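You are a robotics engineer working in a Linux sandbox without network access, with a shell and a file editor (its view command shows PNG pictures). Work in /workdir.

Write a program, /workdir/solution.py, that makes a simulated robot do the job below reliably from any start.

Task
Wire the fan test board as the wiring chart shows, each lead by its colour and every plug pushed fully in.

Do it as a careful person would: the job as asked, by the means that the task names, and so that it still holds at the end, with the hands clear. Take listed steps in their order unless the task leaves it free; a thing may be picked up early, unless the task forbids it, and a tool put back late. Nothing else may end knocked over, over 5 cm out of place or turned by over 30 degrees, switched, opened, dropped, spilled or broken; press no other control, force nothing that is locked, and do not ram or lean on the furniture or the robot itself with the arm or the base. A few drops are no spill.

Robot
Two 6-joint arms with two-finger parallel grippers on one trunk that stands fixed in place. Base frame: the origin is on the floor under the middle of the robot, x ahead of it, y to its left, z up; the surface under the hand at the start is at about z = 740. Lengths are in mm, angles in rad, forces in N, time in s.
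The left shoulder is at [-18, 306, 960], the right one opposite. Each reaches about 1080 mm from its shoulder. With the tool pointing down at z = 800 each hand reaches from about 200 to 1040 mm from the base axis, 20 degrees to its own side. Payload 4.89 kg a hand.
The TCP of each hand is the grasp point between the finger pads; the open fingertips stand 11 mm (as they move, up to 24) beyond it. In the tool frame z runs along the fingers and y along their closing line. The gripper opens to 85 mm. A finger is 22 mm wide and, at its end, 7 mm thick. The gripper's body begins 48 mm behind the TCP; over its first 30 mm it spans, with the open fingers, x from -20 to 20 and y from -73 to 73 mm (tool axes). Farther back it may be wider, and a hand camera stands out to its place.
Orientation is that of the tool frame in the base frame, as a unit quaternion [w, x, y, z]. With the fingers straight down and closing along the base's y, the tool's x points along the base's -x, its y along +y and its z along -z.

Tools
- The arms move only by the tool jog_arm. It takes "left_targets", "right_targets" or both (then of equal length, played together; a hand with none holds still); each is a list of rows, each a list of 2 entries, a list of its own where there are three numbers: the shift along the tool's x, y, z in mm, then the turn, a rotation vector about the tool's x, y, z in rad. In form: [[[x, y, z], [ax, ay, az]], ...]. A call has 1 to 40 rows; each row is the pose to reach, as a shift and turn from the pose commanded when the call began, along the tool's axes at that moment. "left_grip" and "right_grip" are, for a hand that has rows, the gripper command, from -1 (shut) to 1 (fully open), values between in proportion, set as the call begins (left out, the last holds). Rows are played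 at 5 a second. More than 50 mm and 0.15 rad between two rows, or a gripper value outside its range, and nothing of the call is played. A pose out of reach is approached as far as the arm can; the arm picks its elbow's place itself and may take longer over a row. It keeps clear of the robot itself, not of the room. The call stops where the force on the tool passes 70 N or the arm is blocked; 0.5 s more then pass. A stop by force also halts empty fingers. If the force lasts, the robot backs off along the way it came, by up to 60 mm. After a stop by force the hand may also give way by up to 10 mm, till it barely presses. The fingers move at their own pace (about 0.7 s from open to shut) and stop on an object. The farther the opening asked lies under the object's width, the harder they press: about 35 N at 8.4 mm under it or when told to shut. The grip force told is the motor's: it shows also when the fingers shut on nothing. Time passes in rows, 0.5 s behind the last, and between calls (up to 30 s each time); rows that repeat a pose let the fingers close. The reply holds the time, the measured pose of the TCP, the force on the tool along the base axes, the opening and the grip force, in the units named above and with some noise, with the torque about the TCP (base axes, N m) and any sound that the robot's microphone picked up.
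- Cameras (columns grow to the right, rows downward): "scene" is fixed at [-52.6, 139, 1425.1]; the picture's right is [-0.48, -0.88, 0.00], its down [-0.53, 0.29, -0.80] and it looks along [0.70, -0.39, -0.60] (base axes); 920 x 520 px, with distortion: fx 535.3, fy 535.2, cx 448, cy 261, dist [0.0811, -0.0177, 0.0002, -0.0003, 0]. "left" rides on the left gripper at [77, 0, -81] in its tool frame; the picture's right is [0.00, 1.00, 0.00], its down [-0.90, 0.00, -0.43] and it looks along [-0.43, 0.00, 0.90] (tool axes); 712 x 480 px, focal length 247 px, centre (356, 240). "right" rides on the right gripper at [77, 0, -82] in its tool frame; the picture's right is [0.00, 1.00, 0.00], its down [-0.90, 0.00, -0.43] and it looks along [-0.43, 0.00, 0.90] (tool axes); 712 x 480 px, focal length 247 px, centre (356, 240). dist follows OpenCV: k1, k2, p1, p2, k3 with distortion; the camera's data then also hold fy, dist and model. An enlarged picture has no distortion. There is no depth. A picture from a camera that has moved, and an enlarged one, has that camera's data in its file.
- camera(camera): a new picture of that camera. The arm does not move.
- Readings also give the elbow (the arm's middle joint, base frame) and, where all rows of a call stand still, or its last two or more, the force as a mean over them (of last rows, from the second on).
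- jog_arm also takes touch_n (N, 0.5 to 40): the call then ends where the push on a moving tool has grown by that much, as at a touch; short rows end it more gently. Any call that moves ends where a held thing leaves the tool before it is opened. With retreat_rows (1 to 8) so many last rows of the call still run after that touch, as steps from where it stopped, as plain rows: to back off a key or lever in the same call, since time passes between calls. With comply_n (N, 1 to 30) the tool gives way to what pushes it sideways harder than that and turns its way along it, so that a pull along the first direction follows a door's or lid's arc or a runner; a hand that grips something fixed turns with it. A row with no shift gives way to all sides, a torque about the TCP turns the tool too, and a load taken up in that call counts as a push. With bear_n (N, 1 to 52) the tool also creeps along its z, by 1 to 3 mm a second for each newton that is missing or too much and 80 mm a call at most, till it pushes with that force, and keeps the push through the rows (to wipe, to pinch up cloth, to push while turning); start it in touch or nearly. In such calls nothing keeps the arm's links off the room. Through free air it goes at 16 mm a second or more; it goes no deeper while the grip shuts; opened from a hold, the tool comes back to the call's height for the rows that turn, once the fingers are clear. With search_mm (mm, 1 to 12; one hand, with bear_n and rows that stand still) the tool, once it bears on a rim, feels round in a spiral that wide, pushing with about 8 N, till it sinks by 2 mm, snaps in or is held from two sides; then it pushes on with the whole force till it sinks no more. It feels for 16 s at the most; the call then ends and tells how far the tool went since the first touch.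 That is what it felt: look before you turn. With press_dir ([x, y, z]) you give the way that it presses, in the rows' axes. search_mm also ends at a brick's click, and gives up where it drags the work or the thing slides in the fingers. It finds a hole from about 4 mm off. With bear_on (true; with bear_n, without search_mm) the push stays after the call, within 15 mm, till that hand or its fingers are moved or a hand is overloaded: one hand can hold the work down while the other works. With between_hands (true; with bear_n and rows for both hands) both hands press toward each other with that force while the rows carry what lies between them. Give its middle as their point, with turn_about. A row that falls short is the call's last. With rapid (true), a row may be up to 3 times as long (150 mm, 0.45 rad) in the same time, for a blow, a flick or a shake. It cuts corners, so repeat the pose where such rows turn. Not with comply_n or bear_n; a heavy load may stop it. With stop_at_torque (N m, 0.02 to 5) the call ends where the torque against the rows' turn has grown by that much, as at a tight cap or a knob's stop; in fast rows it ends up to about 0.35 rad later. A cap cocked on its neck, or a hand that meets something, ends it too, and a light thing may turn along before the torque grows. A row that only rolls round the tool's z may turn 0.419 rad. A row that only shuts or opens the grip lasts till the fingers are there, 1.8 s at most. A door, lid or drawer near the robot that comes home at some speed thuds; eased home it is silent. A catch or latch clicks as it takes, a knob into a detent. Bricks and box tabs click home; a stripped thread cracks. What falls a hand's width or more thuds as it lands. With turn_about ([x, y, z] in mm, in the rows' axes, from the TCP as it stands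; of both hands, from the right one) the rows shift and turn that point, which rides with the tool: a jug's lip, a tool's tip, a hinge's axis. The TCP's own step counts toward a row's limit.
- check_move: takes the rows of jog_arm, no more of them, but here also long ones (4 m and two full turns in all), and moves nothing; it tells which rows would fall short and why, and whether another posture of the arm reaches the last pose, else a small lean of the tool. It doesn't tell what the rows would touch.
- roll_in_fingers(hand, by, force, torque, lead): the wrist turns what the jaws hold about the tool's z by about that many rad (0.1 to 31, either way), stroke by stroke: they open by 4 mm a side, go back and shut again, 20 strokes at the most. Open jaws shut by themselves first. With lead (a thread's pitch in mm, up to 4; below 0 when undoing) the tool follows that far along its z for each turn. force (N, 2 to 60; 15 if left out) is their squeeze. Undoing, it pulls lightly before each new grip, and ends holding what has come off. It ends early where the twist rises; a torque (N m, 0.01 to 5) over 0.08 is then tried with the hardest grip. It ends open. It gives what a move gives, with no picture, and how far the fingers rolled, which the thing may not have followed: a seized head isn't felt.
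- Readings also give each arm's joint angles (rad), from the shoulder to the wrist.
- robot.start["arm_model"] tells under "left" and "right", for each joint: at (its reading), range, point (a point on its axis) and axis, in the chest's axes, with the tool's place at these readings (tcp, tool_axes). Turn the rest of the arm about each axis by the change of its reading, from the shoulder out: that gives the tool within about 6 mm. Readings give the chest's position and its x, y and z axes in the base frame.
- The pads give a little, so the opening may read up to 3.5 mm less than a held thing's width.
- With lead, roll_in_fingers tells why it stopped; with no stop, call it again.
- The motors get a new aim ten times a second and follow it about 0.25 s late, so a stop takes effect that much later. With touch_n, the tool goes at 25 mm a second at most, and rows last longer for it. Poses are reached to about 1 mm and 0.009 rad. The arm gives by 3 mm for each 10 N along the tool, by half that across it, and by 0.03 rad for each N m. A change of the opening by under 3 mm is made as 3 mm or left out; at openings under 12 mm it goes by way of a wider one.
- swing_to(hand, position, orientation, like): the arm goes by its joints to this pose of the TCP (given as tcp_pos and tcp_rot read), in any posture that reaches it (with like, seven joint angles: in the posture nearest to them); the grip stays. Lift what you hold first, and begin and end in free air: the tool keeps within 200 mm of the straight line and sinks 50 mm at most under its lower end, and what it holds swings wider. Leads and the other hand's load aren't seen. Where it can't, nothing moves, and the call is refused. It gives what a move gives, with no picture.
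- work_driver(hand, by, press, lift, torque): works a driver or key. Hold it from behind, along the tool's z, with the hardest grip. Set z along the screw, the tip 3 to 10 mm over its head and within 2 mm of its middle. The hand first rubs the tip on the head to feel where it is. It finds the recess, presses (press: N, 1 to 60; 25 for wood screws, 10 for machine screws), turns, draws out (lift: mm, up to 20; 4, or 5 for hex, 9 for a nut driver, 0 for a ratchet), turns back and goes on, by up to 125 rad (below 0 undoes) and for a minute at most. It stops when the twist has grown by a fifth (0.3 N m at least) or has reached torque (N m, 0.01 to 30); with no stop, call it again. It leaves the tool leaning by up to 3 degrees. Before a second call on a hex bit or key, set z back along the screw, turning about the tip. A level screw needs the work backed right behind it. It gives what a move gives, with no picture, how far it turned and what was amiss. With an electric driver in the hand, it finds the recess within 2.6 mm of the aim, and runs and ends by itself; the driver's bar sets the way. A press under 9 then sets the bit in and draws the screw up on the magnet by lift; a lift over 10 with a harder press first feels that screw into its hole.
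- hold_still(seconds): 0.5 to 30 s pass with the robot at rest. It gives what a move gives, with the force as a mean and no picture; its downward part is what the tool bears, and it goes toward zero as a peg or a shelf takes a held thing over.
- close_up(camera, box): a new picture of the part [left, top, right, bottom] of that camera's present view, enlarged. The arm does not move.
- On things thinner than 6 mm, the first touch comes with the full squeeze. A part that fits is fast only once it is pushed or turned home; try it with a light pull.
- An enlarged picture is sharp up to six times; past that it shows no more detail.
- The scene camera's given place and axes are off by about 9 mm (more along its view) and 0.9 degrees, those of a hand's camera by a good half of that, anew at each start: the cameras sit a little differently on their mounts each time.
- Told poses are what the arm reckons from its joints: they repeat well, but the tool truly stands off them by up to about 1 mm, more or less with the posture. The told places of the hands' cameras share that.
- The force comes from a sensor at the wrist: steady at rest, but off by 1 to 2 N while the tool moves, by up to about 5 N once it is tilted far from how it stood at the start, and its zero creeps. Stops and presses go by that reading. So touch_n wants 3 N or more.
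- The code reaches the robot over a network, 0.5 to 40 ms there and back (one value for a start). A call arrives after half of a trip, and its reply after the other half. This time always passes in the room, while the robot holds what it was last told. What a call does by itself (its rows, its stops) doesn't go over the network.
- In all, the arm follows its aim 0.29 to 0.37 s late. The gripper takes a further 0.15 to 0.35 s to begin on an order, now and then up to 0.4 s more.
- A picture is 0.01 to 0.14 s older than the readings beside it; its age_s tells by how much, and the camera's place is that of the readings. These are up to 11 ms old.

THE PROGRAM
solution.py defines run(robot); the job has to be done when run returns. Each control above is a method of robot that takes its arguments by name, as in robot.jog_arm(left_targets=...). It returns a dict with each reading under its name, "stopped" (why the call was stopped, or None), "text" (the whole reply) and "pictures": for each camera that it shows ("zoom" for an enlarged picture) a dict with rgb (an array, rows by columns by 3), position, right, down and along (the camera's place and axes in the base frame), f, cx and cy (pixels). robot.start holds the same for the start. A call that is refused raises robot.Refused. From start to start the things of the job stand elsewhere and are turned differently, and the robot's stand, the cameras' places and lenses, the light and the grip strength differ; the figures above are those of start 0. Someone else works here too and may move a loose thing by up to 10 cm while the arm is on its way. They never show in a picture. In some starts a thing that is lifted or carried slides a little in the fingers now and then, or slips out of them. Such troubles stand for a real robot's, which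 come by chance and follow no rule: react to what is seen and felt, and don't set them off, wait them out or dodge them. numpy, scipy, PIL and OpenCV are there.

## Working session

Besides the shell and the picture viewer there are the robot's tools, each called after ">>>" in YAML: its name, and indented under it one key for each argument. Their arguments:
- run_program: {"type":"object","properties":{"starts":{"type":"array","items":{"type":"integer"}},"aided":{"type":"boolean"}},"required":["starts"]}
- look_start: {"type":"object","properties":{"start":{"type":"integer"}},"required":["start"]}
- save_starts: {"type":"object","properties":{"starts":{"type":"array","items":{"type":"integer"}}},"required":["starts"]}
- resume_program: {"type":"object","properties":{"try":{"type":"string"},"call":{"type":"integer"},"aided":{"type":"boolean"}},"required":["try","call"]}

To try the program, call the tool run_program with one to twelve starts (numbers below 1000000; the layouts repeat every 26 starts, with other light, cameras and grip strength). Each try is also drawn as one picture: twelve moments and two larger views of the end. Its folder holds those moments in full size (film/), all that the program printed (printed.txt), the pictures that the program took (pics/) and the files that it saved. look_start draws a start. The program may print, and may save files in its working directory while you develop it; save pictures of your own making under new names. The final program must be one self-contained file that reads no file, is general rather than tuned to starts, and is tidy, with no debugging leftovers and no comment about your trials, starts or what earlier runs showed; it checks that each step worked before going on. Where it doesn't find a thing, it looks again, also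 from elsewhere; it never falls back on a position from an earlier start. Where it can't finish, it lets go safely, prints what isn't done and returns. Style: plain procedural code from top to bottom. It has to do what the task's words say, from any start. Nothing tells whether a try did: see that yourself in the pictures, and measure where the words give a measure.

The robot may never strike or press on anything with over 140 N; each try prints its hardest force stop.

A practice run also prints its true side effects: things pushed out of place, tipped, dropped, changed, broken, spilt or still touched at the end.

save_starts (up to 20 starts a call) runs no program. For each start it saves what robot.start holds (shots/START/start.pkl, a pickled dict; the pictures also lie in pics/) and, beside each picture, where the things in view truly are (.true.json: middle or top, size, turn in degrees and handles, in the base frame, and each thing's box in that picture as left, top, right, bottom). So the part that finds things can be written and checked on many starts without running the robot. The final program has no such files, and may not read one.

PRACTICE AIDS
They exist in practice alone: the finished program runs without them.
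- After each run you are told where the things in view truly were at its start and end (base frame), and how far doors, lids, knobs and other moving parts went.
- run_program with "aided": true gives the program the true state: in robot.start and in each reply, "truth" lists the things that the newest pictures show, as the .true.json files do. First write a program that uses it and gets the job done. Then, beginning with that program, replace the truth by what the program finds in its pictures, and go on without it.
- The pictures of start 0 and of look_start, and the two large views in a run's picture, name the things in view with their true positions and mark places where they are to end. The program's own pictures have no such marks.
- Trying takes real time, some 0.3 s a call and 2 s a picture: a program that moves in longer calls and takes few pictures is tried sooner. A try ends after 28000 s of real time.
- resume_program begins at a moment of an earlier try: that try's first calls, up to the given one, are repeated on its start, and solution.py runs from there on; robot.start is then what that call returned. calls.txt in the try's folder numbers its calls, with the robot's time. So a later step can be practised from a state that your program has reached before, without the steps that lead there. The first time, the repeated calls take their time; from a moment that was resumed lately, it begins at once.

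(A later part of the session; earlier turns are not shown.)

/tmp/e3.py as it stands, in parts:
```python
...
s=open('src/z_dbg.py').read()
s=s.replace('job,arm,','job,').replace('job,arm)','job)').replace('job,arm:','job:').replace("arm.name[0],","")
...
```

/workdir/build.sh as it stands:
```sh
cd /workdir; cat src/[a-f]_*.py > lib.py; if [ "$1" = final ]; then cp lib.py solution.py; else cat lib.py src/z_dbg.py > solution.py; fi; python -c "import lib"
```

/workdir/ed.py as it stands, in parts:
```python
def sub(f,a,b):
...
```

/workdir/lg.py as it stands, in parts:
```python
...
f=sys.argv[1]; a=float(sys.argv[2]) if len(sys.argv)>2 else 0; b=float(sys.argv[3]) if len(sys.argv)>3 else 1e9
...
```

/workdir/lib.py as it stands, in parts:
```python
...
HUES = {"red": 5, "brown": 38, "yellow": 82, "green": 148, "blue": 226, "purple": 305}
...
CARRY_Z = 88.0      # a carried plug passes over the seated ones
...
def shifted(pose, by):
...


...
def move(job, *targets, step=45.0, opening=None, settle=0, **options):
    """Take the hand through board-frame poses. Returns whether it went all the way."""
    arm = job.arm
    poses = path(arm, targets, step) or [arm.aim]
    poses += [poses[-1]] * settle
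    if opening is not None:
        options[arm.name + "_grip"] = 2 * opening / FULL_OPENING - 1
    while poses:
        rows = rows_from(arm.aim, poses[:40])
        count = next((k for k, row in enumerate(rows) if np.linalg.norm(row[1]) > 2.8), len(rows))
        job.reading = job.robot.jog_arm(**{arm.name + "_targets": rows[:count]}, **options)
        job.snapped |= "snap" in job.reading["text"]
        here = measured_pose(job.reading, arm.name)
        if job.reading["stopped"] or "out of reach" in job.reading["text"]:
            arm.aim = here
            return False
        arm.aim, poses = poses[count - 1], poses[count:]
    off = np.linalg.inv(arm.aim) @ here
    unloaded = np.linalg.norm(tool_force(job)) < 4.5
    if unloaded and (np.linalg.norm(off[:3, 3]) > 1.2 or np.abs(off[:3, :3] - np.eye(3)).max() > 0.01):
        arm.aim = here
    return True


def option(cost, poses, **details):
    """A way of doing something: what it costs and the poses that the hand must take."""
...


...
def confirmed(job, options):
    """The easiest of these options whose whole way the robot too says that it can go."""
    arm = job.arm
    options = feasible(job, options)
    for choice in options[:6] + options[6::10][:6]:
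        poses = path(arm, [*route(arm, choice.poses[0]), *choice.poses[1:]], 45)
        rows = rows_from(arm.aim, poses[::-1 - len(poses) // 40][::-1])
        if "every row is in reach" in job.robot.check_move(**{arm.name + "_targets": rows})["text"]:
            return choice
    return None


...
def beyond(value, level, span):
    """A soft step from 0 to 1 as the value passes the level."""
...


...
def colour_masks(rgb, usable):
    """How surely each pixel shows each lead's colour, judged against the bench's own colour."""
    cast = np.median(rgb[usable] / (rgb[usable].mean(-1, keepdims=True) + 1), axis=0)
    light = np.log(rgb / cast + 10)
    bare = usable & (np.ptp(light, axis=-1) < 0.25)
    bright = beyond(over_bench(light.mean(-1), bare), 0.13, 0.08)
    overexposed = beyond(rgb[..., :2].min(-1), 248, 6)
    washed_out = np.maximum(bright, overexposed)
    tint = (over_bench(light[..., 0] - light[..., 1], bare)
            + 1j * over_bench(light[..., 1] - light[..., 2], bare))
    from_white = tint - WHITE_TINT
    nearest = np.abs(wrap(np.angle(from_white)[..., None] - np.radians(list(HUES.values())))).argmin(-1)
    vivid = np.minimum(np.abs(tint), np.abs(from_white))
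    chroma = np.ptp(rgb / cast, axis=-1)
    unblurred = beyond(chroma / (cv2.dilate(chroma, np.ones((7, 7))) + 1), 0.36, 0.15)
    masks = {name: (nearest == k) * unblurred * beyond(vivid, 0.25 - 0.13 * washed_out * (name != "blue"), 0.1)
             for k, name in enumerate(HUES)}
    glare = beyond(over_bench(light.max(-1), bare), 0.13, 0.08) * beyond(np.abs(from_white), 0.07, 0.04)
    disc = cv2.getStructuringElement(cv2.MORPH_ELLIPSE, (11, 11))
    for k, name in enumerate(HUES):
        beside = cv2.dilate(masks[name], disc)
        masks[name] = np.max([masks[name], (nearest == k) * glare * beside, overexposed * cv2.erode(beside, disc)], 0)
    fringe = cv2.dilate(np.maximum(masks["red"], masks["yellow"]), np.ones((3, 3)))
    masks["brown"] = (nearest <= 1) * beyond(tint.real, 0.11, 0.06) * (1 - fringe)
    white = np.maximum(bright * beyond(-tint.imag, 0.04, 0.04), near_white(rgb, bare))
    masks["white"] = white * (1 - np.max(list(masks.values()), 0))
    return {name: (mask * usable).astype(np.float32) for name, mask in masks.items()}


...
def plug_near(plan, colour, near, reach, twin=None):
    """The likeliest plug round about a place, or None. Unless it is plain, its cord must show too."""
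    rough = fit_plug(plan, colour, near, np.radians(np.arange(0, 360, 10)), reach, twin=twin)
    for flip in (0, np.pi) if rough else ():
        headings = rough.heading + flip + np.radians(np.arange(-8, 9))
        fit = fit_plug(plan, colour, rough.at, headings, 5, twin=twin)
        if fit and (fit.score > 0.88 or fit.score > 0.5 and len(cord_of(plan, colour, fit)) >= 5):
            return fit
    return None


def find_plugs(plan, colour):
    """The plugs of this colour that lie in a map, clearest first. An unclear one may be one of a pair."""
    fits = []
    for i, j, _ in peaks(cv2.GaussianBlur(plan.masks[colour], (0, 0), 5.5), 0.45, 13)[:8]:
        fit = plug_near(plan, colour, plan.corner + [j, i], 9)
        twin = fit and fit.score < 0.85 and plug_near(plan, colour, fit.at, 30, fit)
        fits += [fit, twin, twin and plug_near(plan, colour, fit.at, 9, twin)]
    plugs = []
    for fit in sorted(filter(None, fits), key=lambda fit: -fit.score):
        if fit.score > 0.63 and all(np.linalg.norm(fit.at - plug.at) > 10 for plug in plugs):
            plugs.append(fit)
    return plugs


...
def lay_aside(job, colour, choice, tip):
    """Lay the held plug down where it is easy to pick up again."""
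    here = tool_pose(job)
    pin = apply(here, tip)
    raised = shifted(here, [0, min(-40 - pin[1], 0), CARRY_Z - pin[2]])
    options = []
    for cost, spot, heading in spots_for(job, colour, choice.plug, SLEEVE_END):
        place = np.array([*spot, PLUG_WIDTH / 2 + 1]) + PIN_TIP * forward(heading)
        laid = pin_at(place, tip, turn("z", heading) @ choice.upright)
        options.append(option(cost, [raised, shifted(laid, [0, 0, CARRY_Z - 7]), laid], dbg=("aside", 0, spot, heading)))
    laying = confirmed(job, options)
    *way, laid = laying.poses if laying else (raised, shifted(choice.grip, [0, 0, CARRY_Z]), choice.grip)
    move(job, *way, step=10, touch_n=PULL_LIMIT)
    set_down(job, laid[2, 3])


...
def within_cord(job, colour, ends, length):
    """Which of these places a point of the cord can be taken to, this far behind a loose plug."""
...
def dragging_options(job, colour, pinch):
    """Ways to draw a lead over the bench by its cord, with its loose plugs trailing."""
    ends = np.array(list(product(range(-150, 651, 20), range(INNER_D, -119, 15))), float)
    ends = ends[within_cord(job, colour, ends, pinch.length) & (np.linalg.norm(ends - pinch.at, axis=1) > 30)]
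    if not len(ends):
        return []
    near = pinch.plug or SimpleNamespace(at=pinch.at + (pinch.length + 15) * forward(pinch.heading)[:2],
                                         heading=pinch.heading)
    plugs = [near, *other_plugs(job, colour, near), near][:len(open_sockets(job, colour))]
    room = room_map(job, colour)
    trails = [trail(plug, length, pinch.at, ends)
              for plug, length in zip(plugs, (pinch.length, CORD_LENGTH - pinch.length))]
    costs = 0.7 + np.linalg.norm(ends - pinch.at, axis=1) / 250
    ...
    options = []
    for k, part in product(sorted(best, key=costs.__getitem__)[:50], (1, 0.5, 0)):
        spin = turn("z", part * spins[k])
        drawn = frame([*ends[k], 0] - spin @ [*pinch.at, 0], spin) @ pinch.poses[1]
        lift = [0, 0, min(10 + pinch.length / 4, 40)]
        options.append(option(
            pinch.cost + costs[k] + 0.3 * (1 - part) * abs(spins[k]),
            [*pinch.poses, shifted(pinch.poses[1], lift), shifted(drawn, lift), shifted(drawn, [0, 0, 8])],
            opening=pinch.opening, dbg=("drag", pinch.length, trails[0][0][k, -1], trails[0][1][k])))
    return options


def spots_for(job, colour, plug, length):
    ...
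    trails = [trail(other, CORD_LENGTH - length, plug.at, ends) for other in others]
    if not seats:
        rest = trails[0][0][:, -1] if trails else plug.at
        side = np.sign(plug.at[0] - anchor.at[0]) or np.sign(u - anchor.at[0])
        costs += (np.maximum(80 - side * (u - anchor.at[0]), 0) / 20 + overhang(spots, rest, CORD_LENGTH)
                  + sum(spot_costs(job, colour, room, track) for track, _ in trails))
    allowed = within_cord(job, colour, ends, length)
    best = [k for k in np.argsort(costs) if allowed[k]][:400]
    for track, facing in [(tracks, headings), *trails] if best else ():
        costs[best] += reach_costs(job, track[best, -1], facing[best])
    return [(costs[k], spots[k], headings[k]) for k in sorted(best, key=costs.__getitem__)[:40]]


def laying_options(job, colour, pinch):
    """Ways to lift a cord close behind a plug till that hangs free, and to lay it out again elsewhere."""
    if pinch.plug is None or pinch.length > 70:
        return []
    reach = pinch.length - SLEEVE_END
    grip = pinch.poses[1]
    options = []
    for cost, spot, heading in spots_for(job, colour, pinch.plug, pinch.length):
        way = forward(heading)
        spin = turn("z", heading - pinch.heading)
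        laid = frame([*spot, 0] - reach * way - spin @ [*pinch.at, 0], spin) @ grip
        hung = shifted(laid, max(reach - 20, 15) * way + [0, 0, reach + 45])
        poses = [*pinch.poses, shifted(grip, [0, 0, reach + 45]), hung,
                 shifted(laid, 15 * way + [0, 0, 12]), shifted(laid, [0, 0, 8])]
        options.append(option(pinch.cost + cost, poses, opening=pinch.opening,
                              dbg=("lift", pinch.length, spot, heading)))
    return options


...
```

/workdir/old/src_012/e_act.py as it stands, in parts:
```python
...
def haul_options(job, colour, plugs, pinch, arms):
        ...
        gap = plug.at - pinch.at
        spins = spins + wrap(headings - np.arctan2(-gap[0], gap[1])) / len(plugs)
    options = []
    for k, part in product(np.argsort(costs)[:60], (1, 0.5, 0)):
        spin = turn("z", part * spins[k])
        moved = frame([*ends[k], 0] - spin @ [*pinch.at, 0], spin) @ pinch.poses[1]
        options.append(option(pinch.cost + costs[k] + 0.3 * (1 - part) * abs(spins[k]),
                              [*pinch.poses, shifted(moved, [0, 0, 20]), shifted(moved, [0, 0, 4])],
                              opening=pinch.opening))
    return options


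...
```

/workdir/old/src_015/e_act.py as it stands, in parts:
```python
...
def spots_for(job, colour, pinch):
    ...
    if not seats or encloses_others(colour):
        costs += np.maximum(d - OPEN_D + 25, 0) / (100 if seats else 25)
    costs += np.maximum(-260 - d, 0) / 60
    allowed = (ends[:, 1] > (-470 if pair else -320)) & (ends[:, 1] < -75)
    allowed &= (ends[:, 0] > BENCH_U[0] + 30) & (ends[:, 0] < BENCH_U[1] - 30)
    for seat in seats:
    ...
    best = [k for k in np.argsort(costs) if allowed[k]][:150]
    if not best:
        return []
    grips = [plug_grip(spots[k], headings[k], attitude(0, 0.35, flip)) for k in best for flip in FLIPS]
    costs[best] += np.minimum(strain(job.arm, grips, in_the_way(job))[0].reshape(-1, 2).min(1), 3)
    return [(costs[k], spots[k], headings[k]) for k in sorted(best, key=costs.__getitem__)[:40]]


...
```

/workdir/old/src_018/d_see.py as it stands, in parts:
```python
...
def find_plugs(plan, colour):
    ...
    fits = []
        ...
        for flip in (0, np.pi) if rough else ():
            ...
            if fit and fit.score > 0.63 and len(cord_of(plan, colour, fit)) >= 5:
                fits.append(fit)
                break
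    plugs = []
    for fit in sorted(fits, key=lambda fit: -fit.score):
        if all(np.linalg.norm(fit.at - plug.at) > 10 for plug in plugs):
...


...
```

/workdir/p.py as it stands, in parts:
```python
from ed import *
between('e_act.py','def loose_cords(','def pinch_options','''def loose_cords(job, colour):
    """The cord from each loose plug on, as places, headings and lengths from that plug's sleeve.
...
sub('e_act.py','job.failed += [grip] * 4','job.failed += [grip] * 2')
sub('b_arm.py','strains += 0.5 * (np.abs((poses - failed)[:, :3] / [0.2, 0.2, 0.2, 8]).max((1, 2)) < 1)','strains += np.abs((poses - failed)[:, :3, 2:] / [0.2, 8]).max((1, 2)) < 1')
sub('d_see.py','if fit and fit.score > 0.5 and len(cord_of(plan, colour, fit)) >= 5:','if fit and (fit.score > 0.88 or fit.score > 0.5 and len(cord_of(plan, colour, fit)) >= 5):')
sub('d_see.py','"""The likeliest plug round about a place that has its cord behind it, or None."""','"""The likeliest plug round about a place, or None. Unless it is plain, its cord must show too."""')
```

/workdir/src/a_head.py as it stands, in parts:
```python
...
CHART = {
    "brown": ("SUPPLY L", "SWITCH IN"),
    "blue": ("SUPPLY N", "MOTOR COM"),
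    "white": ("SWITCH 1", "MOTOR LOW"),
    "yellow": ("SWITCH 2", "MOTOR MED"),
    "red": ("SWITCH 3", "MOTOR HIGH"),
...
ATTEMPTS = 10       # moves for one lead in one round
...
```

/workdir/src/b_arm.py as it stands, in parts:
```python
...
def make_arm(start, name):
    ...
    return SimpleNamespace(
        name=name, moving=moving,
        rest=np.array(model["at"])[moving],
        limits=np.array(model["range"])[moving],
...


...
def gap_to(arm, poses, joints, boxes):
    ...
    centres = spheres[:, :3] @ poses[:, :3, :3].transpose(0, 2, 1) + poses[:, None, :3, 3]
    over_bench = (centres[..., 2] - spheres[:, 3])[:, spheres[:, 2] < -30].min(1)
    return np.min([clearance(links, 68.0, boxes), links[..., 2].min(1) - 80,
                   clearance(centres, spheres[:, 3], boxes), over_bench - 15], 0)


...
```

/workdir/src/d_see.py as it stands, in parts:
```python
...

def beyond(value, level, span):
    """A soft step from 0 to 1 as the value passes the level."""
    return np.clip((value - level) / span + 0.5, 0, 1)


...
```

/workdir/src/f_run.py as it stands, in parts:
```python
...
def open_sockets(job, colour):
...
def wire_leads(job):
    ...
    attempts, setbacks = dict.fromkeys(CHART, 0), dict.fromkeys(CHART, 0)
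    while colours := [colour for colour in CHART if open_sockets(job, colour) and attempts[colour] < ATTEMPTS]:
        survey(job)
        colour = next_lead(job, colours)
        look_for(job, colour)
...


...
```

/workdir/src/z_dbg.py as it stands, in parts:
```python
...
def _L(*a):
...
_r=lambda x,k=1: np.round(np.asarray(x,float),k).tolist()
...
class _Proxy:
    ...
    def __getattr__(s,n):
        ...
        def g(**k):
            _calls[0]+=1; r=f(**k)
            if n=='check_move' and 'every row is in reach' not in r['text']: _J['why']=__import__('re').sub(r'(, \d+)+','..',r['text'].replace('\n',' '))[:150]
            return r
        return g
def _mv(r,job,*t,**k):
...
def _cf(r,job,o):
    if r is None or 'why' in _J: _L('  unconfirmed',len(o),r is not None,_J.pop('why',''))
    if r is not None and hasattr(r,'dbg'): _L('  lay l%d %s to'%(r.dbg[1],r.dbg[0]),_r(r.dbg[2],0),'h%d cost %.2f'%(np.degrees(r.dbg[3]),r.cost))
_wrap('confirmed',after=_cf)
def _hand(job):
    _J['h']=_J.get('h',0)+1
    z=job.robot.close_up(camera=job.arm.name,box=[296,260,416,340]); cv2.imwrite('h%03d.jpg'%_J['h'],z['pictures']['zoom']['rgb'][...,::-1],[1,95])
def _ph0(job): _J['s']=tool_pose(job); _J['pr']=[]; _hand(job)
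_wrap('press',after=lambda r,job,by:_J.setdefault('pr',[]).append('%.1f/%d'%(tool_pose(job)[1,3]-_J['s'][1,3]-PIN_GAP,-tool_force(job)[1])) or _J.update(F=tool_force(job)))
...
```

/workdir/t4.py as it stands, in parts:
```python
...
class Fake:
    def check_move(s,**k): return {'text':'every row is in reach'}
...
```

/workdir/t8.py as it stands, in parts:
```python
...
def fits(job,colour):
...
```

```bash
cd /workdir && cat mkres.py && ls runs/022_start39/c03*.pkl && sed -n 304,308p runs/022_start39/calls.txt | cut -c1-150 && python mkres.py 022_start39 306 "wire_leads(job); check_row(job, SOCKETS); park(job); print(sorted(job.seated), len(job.seated))" && tail -12 solution.py | cut -c1-200
```

```text
"""mkres.py RUN CALL 'python statements using job' -> solution.py for resume_program"""
import sys,base64,os
os.system('sh build.sh')
run,call,code=sys.argv[1],int(sys.argv[2]),sys.argv[3]
b=base64.b64encode(open(f'runs/{run}/c{call:04d}.pkl','rb').read()).decode()
open('solution.py','a').write(f'''
import base64 as _b
def _run(robot):
    st,pics=_pk.loads(_b.b64decode("{b}"))
    job=SimpleNamespace(robot=robot,reading=robot.start,bench=None,**st)
    robot.start={{'pictures':{{k:dict(v,rgb=None) for k,v in pics.items()}}}}
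    _calls[0]={call}
'''+''.join('    '+l+'\n' for l in code.split('\n')))
runs/022_start39/c0306.pkl
runs/022_start39/c0317.pkl
runs/022_start39/c0327.pkl
runs/022_start39/c0340.pkl
runs/022_start39/c0350.pkl
runs/022_start39/c0360.pkl
runs/022_start39/c0370.pkl
runs/022_start39/c0380.pkl
runs/022_start39/c0399.pkl
304 603.6 s jog_arm
305 605.3 s jog_arm
306 606.5 s jog_arm
307 606.5 s check_move
308 614.5 s jog_arm
    try: _run(_Proxy(robot))
    except Exception:
        _L(_tb.format_exc()); print(_tb.format_exc()[-600:])
    _L('END cpu %.0f'%_tm.process_time())

import base64 as _b
def _run(robot):
    st,pics=_pk.loads(_b.b64decode("gASVTAsAAAAAAAB9lCiMA2FybZSMBXR5cGVzlIwPU2ltcGxlTmFtZXNwYWNllJOUKVKUfZQojARuYW1llIwFcmlnaHSUjAZtb3ZpbmeUXZQoSwBLAUsDSwRLBUsGZYwEcmVzdJSMFm51bXB5Ll9jb3JlLm11bHRpYXJy
    job=SimpleNamespace(robot=robot,reading=robot.start,bench=None,**st)
    robot.start={'pictures':{k:dict(v,rgb=None) for k,v in pics.items()}}
    _calls[0]=306
    wire_leads(job); check_row(job, SOCKETS); park(job); print(sorted(job.seated), len(job.seated))
```

>>> resume_program:
  try: "022_start39"
  call: 306

```text
start 39: the program ran to its end; ended at 809 s after 117 calls; force stops 0; side effects: none; picture: runs/023_start39/film.png
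truly, at the start (base frame, mm): brown test lead middle [847.0, -43.0, 743.0]; brown test plug middle [810.0, -162.0, 746.0], turned 154.0 degrees; brown test plug middle [774.0, -132.0, 746.0], turned 157.0 degrees; blue test lead middle [422.0, -57.0, 743.0]; blue test plug middle [495.0, -153.0, 746.0], turned -155.0 degrees; blue test plug middle [451.0, -174.0, 746.0], turned -155.0 degrees; white test lead middle [970.0, -166.0, 743.0]; white test plug middle [1055.0, -249.0, 746.0], turned -143.0 degrees; white test plug middle [1017.0, -278.0, 746.0], turned -143.0 degrees; yellow test lead middle [717.0, -66.0, 743.0]; yellow test plug middle [696.0, -185.0, 746.0], turned 159.0 degrees; yellow test plug middle [652.0, -167.0, 746.0], turned 159.0 degrees; red test lead middle [865.0, -42.0, 746.0]; red test plug middle [905.0, -151.0, 746.0], turned -177.0 degrees; red test plug middle [866.0, -167.0, 746.0], turned -171.0 degrees; green test lead middle [537.0, -74.0, 743.0]
truly, at the end (base frame, mm): brown test lead middle [788.0, -151.0, 773.0]; brown test plug middle [832.0, -264.0, 792.0], turned -180.0 degrees; brown test plug middle [776.0, -262.0, 792.0], turned -180.0 degrees; blue test lead middle [714.0, -149.0, 765.0]; blue test plug middle [742.0, -264.0, 792.0], turned -180.0 degrees; blue test plug middle [686.0, -263.0, 792.0], turned 180.0 degrees; white test lead middle [758.0, -204.0, 787.0]; white test plug middle [933.0, -263.0, 792.0], turned -179.0 degrees; white test plug middle [584.0, -263.0, 792.0], turned 178.0 degrees; yellow test lead middle [759.0, -178.0, 766.0]; yellow test plug middle [900.0, -264.0, 792.0], turned -179.0 degrees; yellow test plug middle [618.0, -264.0, 792.0], turned 180.0 degrees; red test lead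 middle [766.0, -159.0, 771.0]; red test plug middle [866.0, -263.0, 792.0], turned -180.0 degrees; red test plug middle [652.0, -264.0, 792.0], turned 179.0 degrees; green test lead middle [487.0, -150.0, 771.0]
['CAPACITOR A', 'CAPACITOR B', 'MOTOR AUX', 'MOTOR COM', 'MOTOR HIGH', 'MOTOR LOW', 'MOTOR MAIN', 'MOTOR MED', 'SUPPLY L', 'SUPPLY N', 'SWITCH 1', 'SWITCH 2', 'SWITCH 3', 'SWITCH IN'] 14
```

```bash
cd /workdir && python lg.py 023_start39 | cut -c1-220; sh build.sh; cat build.sh
```

```text
 620.1 SEAT white n1 c306 w2
 620.1 LAY white [(63 -125 h71 s0.72)] c306 w2 | lay l92 drag to [138.0, -140.0] h82 cost 9.58 | landed [(145 -139 h88 s0.80)]
 649.0 SEAT white n1 c325 w6 | (144 -141 h85 s0.80) SWITCH 1 tilt 0.22 roll 0.15 op 18 slide 0 wd 17 cost 2.46
 690.9 mv STOP bear_n: 12 at [4.8, -31.3, 75.9] to F [0.4, -0.4, -0.8] op 11.9 the right: [0.0, -3.9, 4.2] | SANK | push False h 2 1.2/14 rise4.4 L-1.2 1.4/3 2.7/9 3.0/16 3.6/24 R11.9 5.9/6 7.1/12 7.7/19 7.8/26 7.9/36 R1
 720.6 ASIDE | lay l0 aside to [120.0, -230.0] h95 cost 0.90
 738.0 MOVED SWITCH 1 | landed [(91 -197 h88 s0.93)]
 743.7 SEAT white n1 c375 w9 | (91 -198 h86 s0.95) SWITCH 1 tilt 0.22 roll 0.15 cost 0.28 | ok h 3 5.1/9 5.6/16 5.6/24 R11.9 7.4/2 9.8/4 10.4/10 10.8/19 11.8/27 11.9/36 R11.9 8.9/5 10.3/11 14.5/11
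 804.8 ROW w 13 [-0.7, -0.8, -0.4, -1.1, -0.2, -1.2, -0.9, -0.8, -0.6, -1.0, -1.1, -0.8, -0.2, -1.0]
 808.5 END cpu 17
cd /workdir; cat src/[a-f]_*.py > lib.py; if [ "$1" = final ]; then cp lib.py solution.py; else cat lib.py src/z_dbg.py > solution.py; fi; python -c "import lib"
```

```bash
cd /workdir && cp -r src old/src_023 && cat > /tmp/p2.py <<'E'
from ed import *
sub('e_act.py','''        options.append(option(cost, [raised, shifted(laid, [0, 0, CARRY_Z - 7]), laid], dbg=("aside", 0, spot, heading)))
''','''        options.append(option(cost, [raised, shifted(laid, [0, 0, CARRY_Z - 7]), laid]))
''')
sub('e_act.py','''            opening=pinch.opening, dbg=("drag", pinch.length, trails[0][0][k, -1], trails[0][1][k])))''','''            opening=pinch.opening))''')
sub('e_act.py','''poses, opening=pinch.opening,
                              dbg=("lift", pinch.length, spot, heading)))''','''poses, opening=pinch.opening))''')
sub('e_act.py','''    for track, facing in [(tracks, headings), *trails] if best else ():
''','''    if not best:
        return []
    for track, facing in [(tracks, headings), *trails]:
''')
sub('e_act.py','''    ends = ends[within_cord(job, colour, ends, pinch.length) & (np.linalg.norm(ends - pinch.at, axis=1) > 30)]
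''','''    ends = ends[np.linalg.norm(ends - pinch.at, axis=1) > 30]
    ends = ends[within_cord(job, colour, ends, pinch.length)]
''')
sub('d_see.py','''    for flip in (0, np.pi) if rough else ():
''','''    if rough is None:
        return None
    for flip in (0, np.pi):
''')
sub('d_see.py','''        twin = fit and fit.score < 0.85 and plug_near(plan, colour, fit.at, 30, fit)
        fits += [fit, twin, twin and plug_near(plan, colour, fit.at, 9, twin)]
''','''        fits.append(fit)
        if fit and fit.score < 0.85 and (twin := plug_near(plan, colour, fit.at, 30, fit)):
            fits += [twin, plug_near(plan, colour, fit.at, 9, twin)]
''')
sub('d_see.py','''    masks = {name: (nearest == k) * unblurred * beyond(vivid, 0.25 - 0.13 * washed_out * (name != "blue"), 0.1)
             for k, name in enumerate(HUES)}
''','''''')
sub('d_see.py','''    for k, name in enumerate(HUES):
        beside = cv2.dilate(masks[name], disc)
        masks[name] = np.max([masks[name], (nearest == k) * glare * beside, overexposed * cv2.erode(beside, disc)], 0)
''','''    masks = {}
    for k, name in enumerate(HUES):
        plain = (nearest == k) * unblurred * beyond(vivid, 0.25 - 0.13 * washed_out * (name != "blue"), 0.1)
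        beside = cv2.dilate(plain, disc)
        masks[name] = np.max([plain, (nearest == k) * glare * beside,
                              overexposed * cv2.erode(beside, disc)], 0)
''')
sub('b_arm.py','''        job.reading = job.robot.jog_arm(**{arm.name + "_targets": rows[:count]}, **options)
''','''        try:
            job.reading = job.robot.jog_arm(**{arm.name + "_targets": rows[:count]}, **options)
        except job.robot.Refused:
            return False
''')
sub('b_arm.py','''        if "every row is in reach" in job.robot.check_move(**{arm.name + "_targets": rows})["text"]:
            return choice
''','''        try:
            verdict = job.robot.check_move(**{arm.name + "_targets": rows})["text"]
        except job.robot.Refused:
            continue
        if "every row is in reach" in verdict:
            return choice
''')
# debug hooks
sub('z_dbg.py','''    if r is not None and hasattr(r,'dbg'): _L('  lay l%d %s to'%(r.dbg[1],r.dbg[0]),_r(r.dbg[2],0),'h%d cost %.2f'%(np.degrees(r.dbg[3]),r.cost))''',
'''    if r is not None and __import__('sys')._getframe(2).f_code.co_name in('lay_out','lay_aside'): _L('  lay',{3:'aside',5:'drag',6:'lift'}[len(r.poses)],_r(r.poses[1][:2,3],0),'to',_r(r.poses[-1][:2,3],0),'cost %.2f'%r.cost)''')
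sub('z_dbg.py','''    z=job.robot.close_up(camera=job.arm.name,box=[296,260,416,340]); cv2.imwrite('h%03d.jpg'%_J['h'],z['pictures']['zoom']['rgb'][...,::-1],[1,95])
''','')
sub('z_dbg.py','''            _calls[0]+=1; r=f(**k)
''','''            _calls[0]+=1
            try: r=f(**k)
            except s.Refused as e: _L('REFUSED',n,e); raise
''')
E
PYTHONPATH=. python /tmp/p2.py && sh build.sh && awk 'length>109{print FILENAME":"FNR": "length}' src/[a-f]*.py && cat > unused.py <<'E'
import ast,collections
t=ast.parse(open('lib.py').read()); use=collections.Counter()
for n in ast.walk(t):
    if isinstance(n,ast.Name) and isinstance(n.ctx,ast.Load): use[n.id]+=1
for n in t.body:
    names=[n.name] if isinstance(n,ast.FunctionDef) else [x.id for x in n.targets] if isinstance(n,ast.Assign) else [a.asname or a.name for a in n.names] if isinstance(n,(ast.Import,ast.ImportFrom)) else []
    for k in names:
        if not use[k]: print('unused',k)
    if isinstance(n,ast.FunctionDef):
        st={x.id for x in ast.walk(n) if isinstance(x,ast.Name) and isinstance(x.ctx,ast.Store)}|{a.arg for x in ast.walk(n) if isinstance(x,ast.arguments) for a in x.args}
        ld={x.id for x in ast.walk(n) if isinstance(x,ast.Name) and isinstance(x.ctx,ast.Load)}
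        if st-ld-{'_'}: print(n.name,st-ld-{'_'})
        tops={m.name for m in t.body if isinstance(m,ast.FunctionDef)}
        if st&tops: print(n.name,'shadows',st&tops)
attrs=collections.Counter(n.attr for n in ast.walk(t) if isinstance(n,ast.Attribute) and isinstance(n.ctx,ast.Load))
for n in ast.walk(t):
    if isinstance(n,ast.Call) and getattr(n.func,'id','') in('SimpleNamespace','option'):
        for k in n.keywords:
            if k.arg and not attrs[k.arg]: print('field',k.arg)
E
python unused.py; cat lg.py; wc lib.py
```

```text
src/f_run.py:117: 111
gap_to shadows {'over_bench'}
beyond shadows {'span'}
unused run
field moving
import sys,re
f=sys.argv[1]; a=float(sys.argv[2]) if len(sys.argv)>2 else 0; b=float(sys.argv[3]) if len(sys.argv)>3 else 1e9
full=len(sys.argv)>4; sv=''; out=[]
for l in open(f'runs/{f}/log.txt'):
    try: t=float(l[:7])
    except: out.append(l.rstrip()); continue
    if not a<=t<=b: continue
    l=l.rstrip()
    if 'survey' in l and not full: sv=' '.join(l.split()[-2:]); continue
    if ' mv ' in l:
        if not full:
            if ' ok ' in l and "'opening': 0" not in l: continue
            if "'opening': 0" in l and re.search(r'op (1[12]|[23])\.',l): continue
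            if "'touch_n': 4}" in l or 'snap' in l: continue
            m=re.search(r"'touch_n': 3.5} at \[\S+ \S+ (\S+)\] to \[\S+ \S+ (\S+)\]",l)
            if m and float(m[1])-float(m[2])<2.2: continue
        l=re.sub(r'stopped in row \d+ \(\w+ hand\): ','',l)
        l=l.replace('the force on the tool changed by as much as was asked','TOUCH').replace('; the commanded pose now lies on the row\'s line, as far along as the tool got','').replace('; the commanded pose is now the measured one','').replace('it sank and bears again, or is held from two sides','SANK').replace(' tool went since the first touch','').replace('hand out of reach, approached as far as the arm can','OOR')
        l=re.sub(r"[{}']",'',l)
    elif not full and (' closer' in l or 'SEATED' in l): continue
    if ('SEAT ' in l or 'LAY ' in l) and not full: l+=' '+sv
    l=re.sub(r' +',' ',l).replace("'","")
    if not full:
        if 'SEAT ' in l: l=re.sub(r'\[.*\]',lambda m:'n%d'%m[0].count('('),l)
        if any(k in l for k in (' plug_in',' push ',' lay l',' landed')) and out:
            l=re.sub(r'^ ?[\d.]+ ','',l); l=re.sub(r' delta.*','',l) if 'push True' in l else l
            out[-1]+=' | '+l.replace('plug_in ','').replace('tilt 0.35 ','').replace('roll -0.00 ','').replace('roll 0.00 ','').replace('op 24 ','').replace('push True ','ok '); continue
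    out.append(l)
print('\n'.join(l[:260] for l in out))
 1600  9628 74247 lib.py
```

```bash
cd /workdir && cat > /tmp/p3.py <<'E'
from ed import *
sub('b_arm.py','name=name, moving=moving,\n','name=name,\n')
sub('b_arm.py','''    over_bench = (centres''','''    body_height = (centres''')
sub('b_arm.py','''boxes), over_bench - 15], 0)''','''boxes), body_height - 15], 0)''')
sub('d_see.py','def beyond(value, level, span):','def beyond(value, level, width):')
sub('d_see.py','(value - level) / span + 0.5','(value - level) / width + 0.5')
sub('f_run.py','''    while colours := [colour for colour in CHART if open_sockets(job, colour) and attempts[colour] < ATTEMPTS]:
''','''    while colours := [colour for colour in CHART
                      if open_sockets(job, colour) and attempts[colour] < ATTEMPTS]:
''')
E
PYTHONPATH=. python /tmp/p3.py && sed -i "s/' lay l',/' lay ',/" lg.py && sh build.sh && python unused.py && python t11.py | tail -7 && grep -n "_hand" src/z_dbg.py | cut -c1-120
```

```text
unused run
756 359
[ 188. -178.] 115.0 1.83 150 150 0
[ 188. -178.] 115.0 1.83 150 150 0
[ 197. -182.] 125.0 1.91 150 150 0
[ 179. -174.] 105.0 2.14 150 150 0
[ 179. -174.] 105.0 2.14 150 148 0
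[ 188. -178.] 115.0 2.37 150 150 0
62:def _hand(job):
64:def _ph0(job): _J['s']=tool_pose(job); _J['pr']=[]; _hand(job)
67:_wrap('level_plug',before=lambda job,s,t:_J.setdefault('pr',[]).append('rise%.1f'%(tool_pose(job)-s)[2,3]),after=lamb
```

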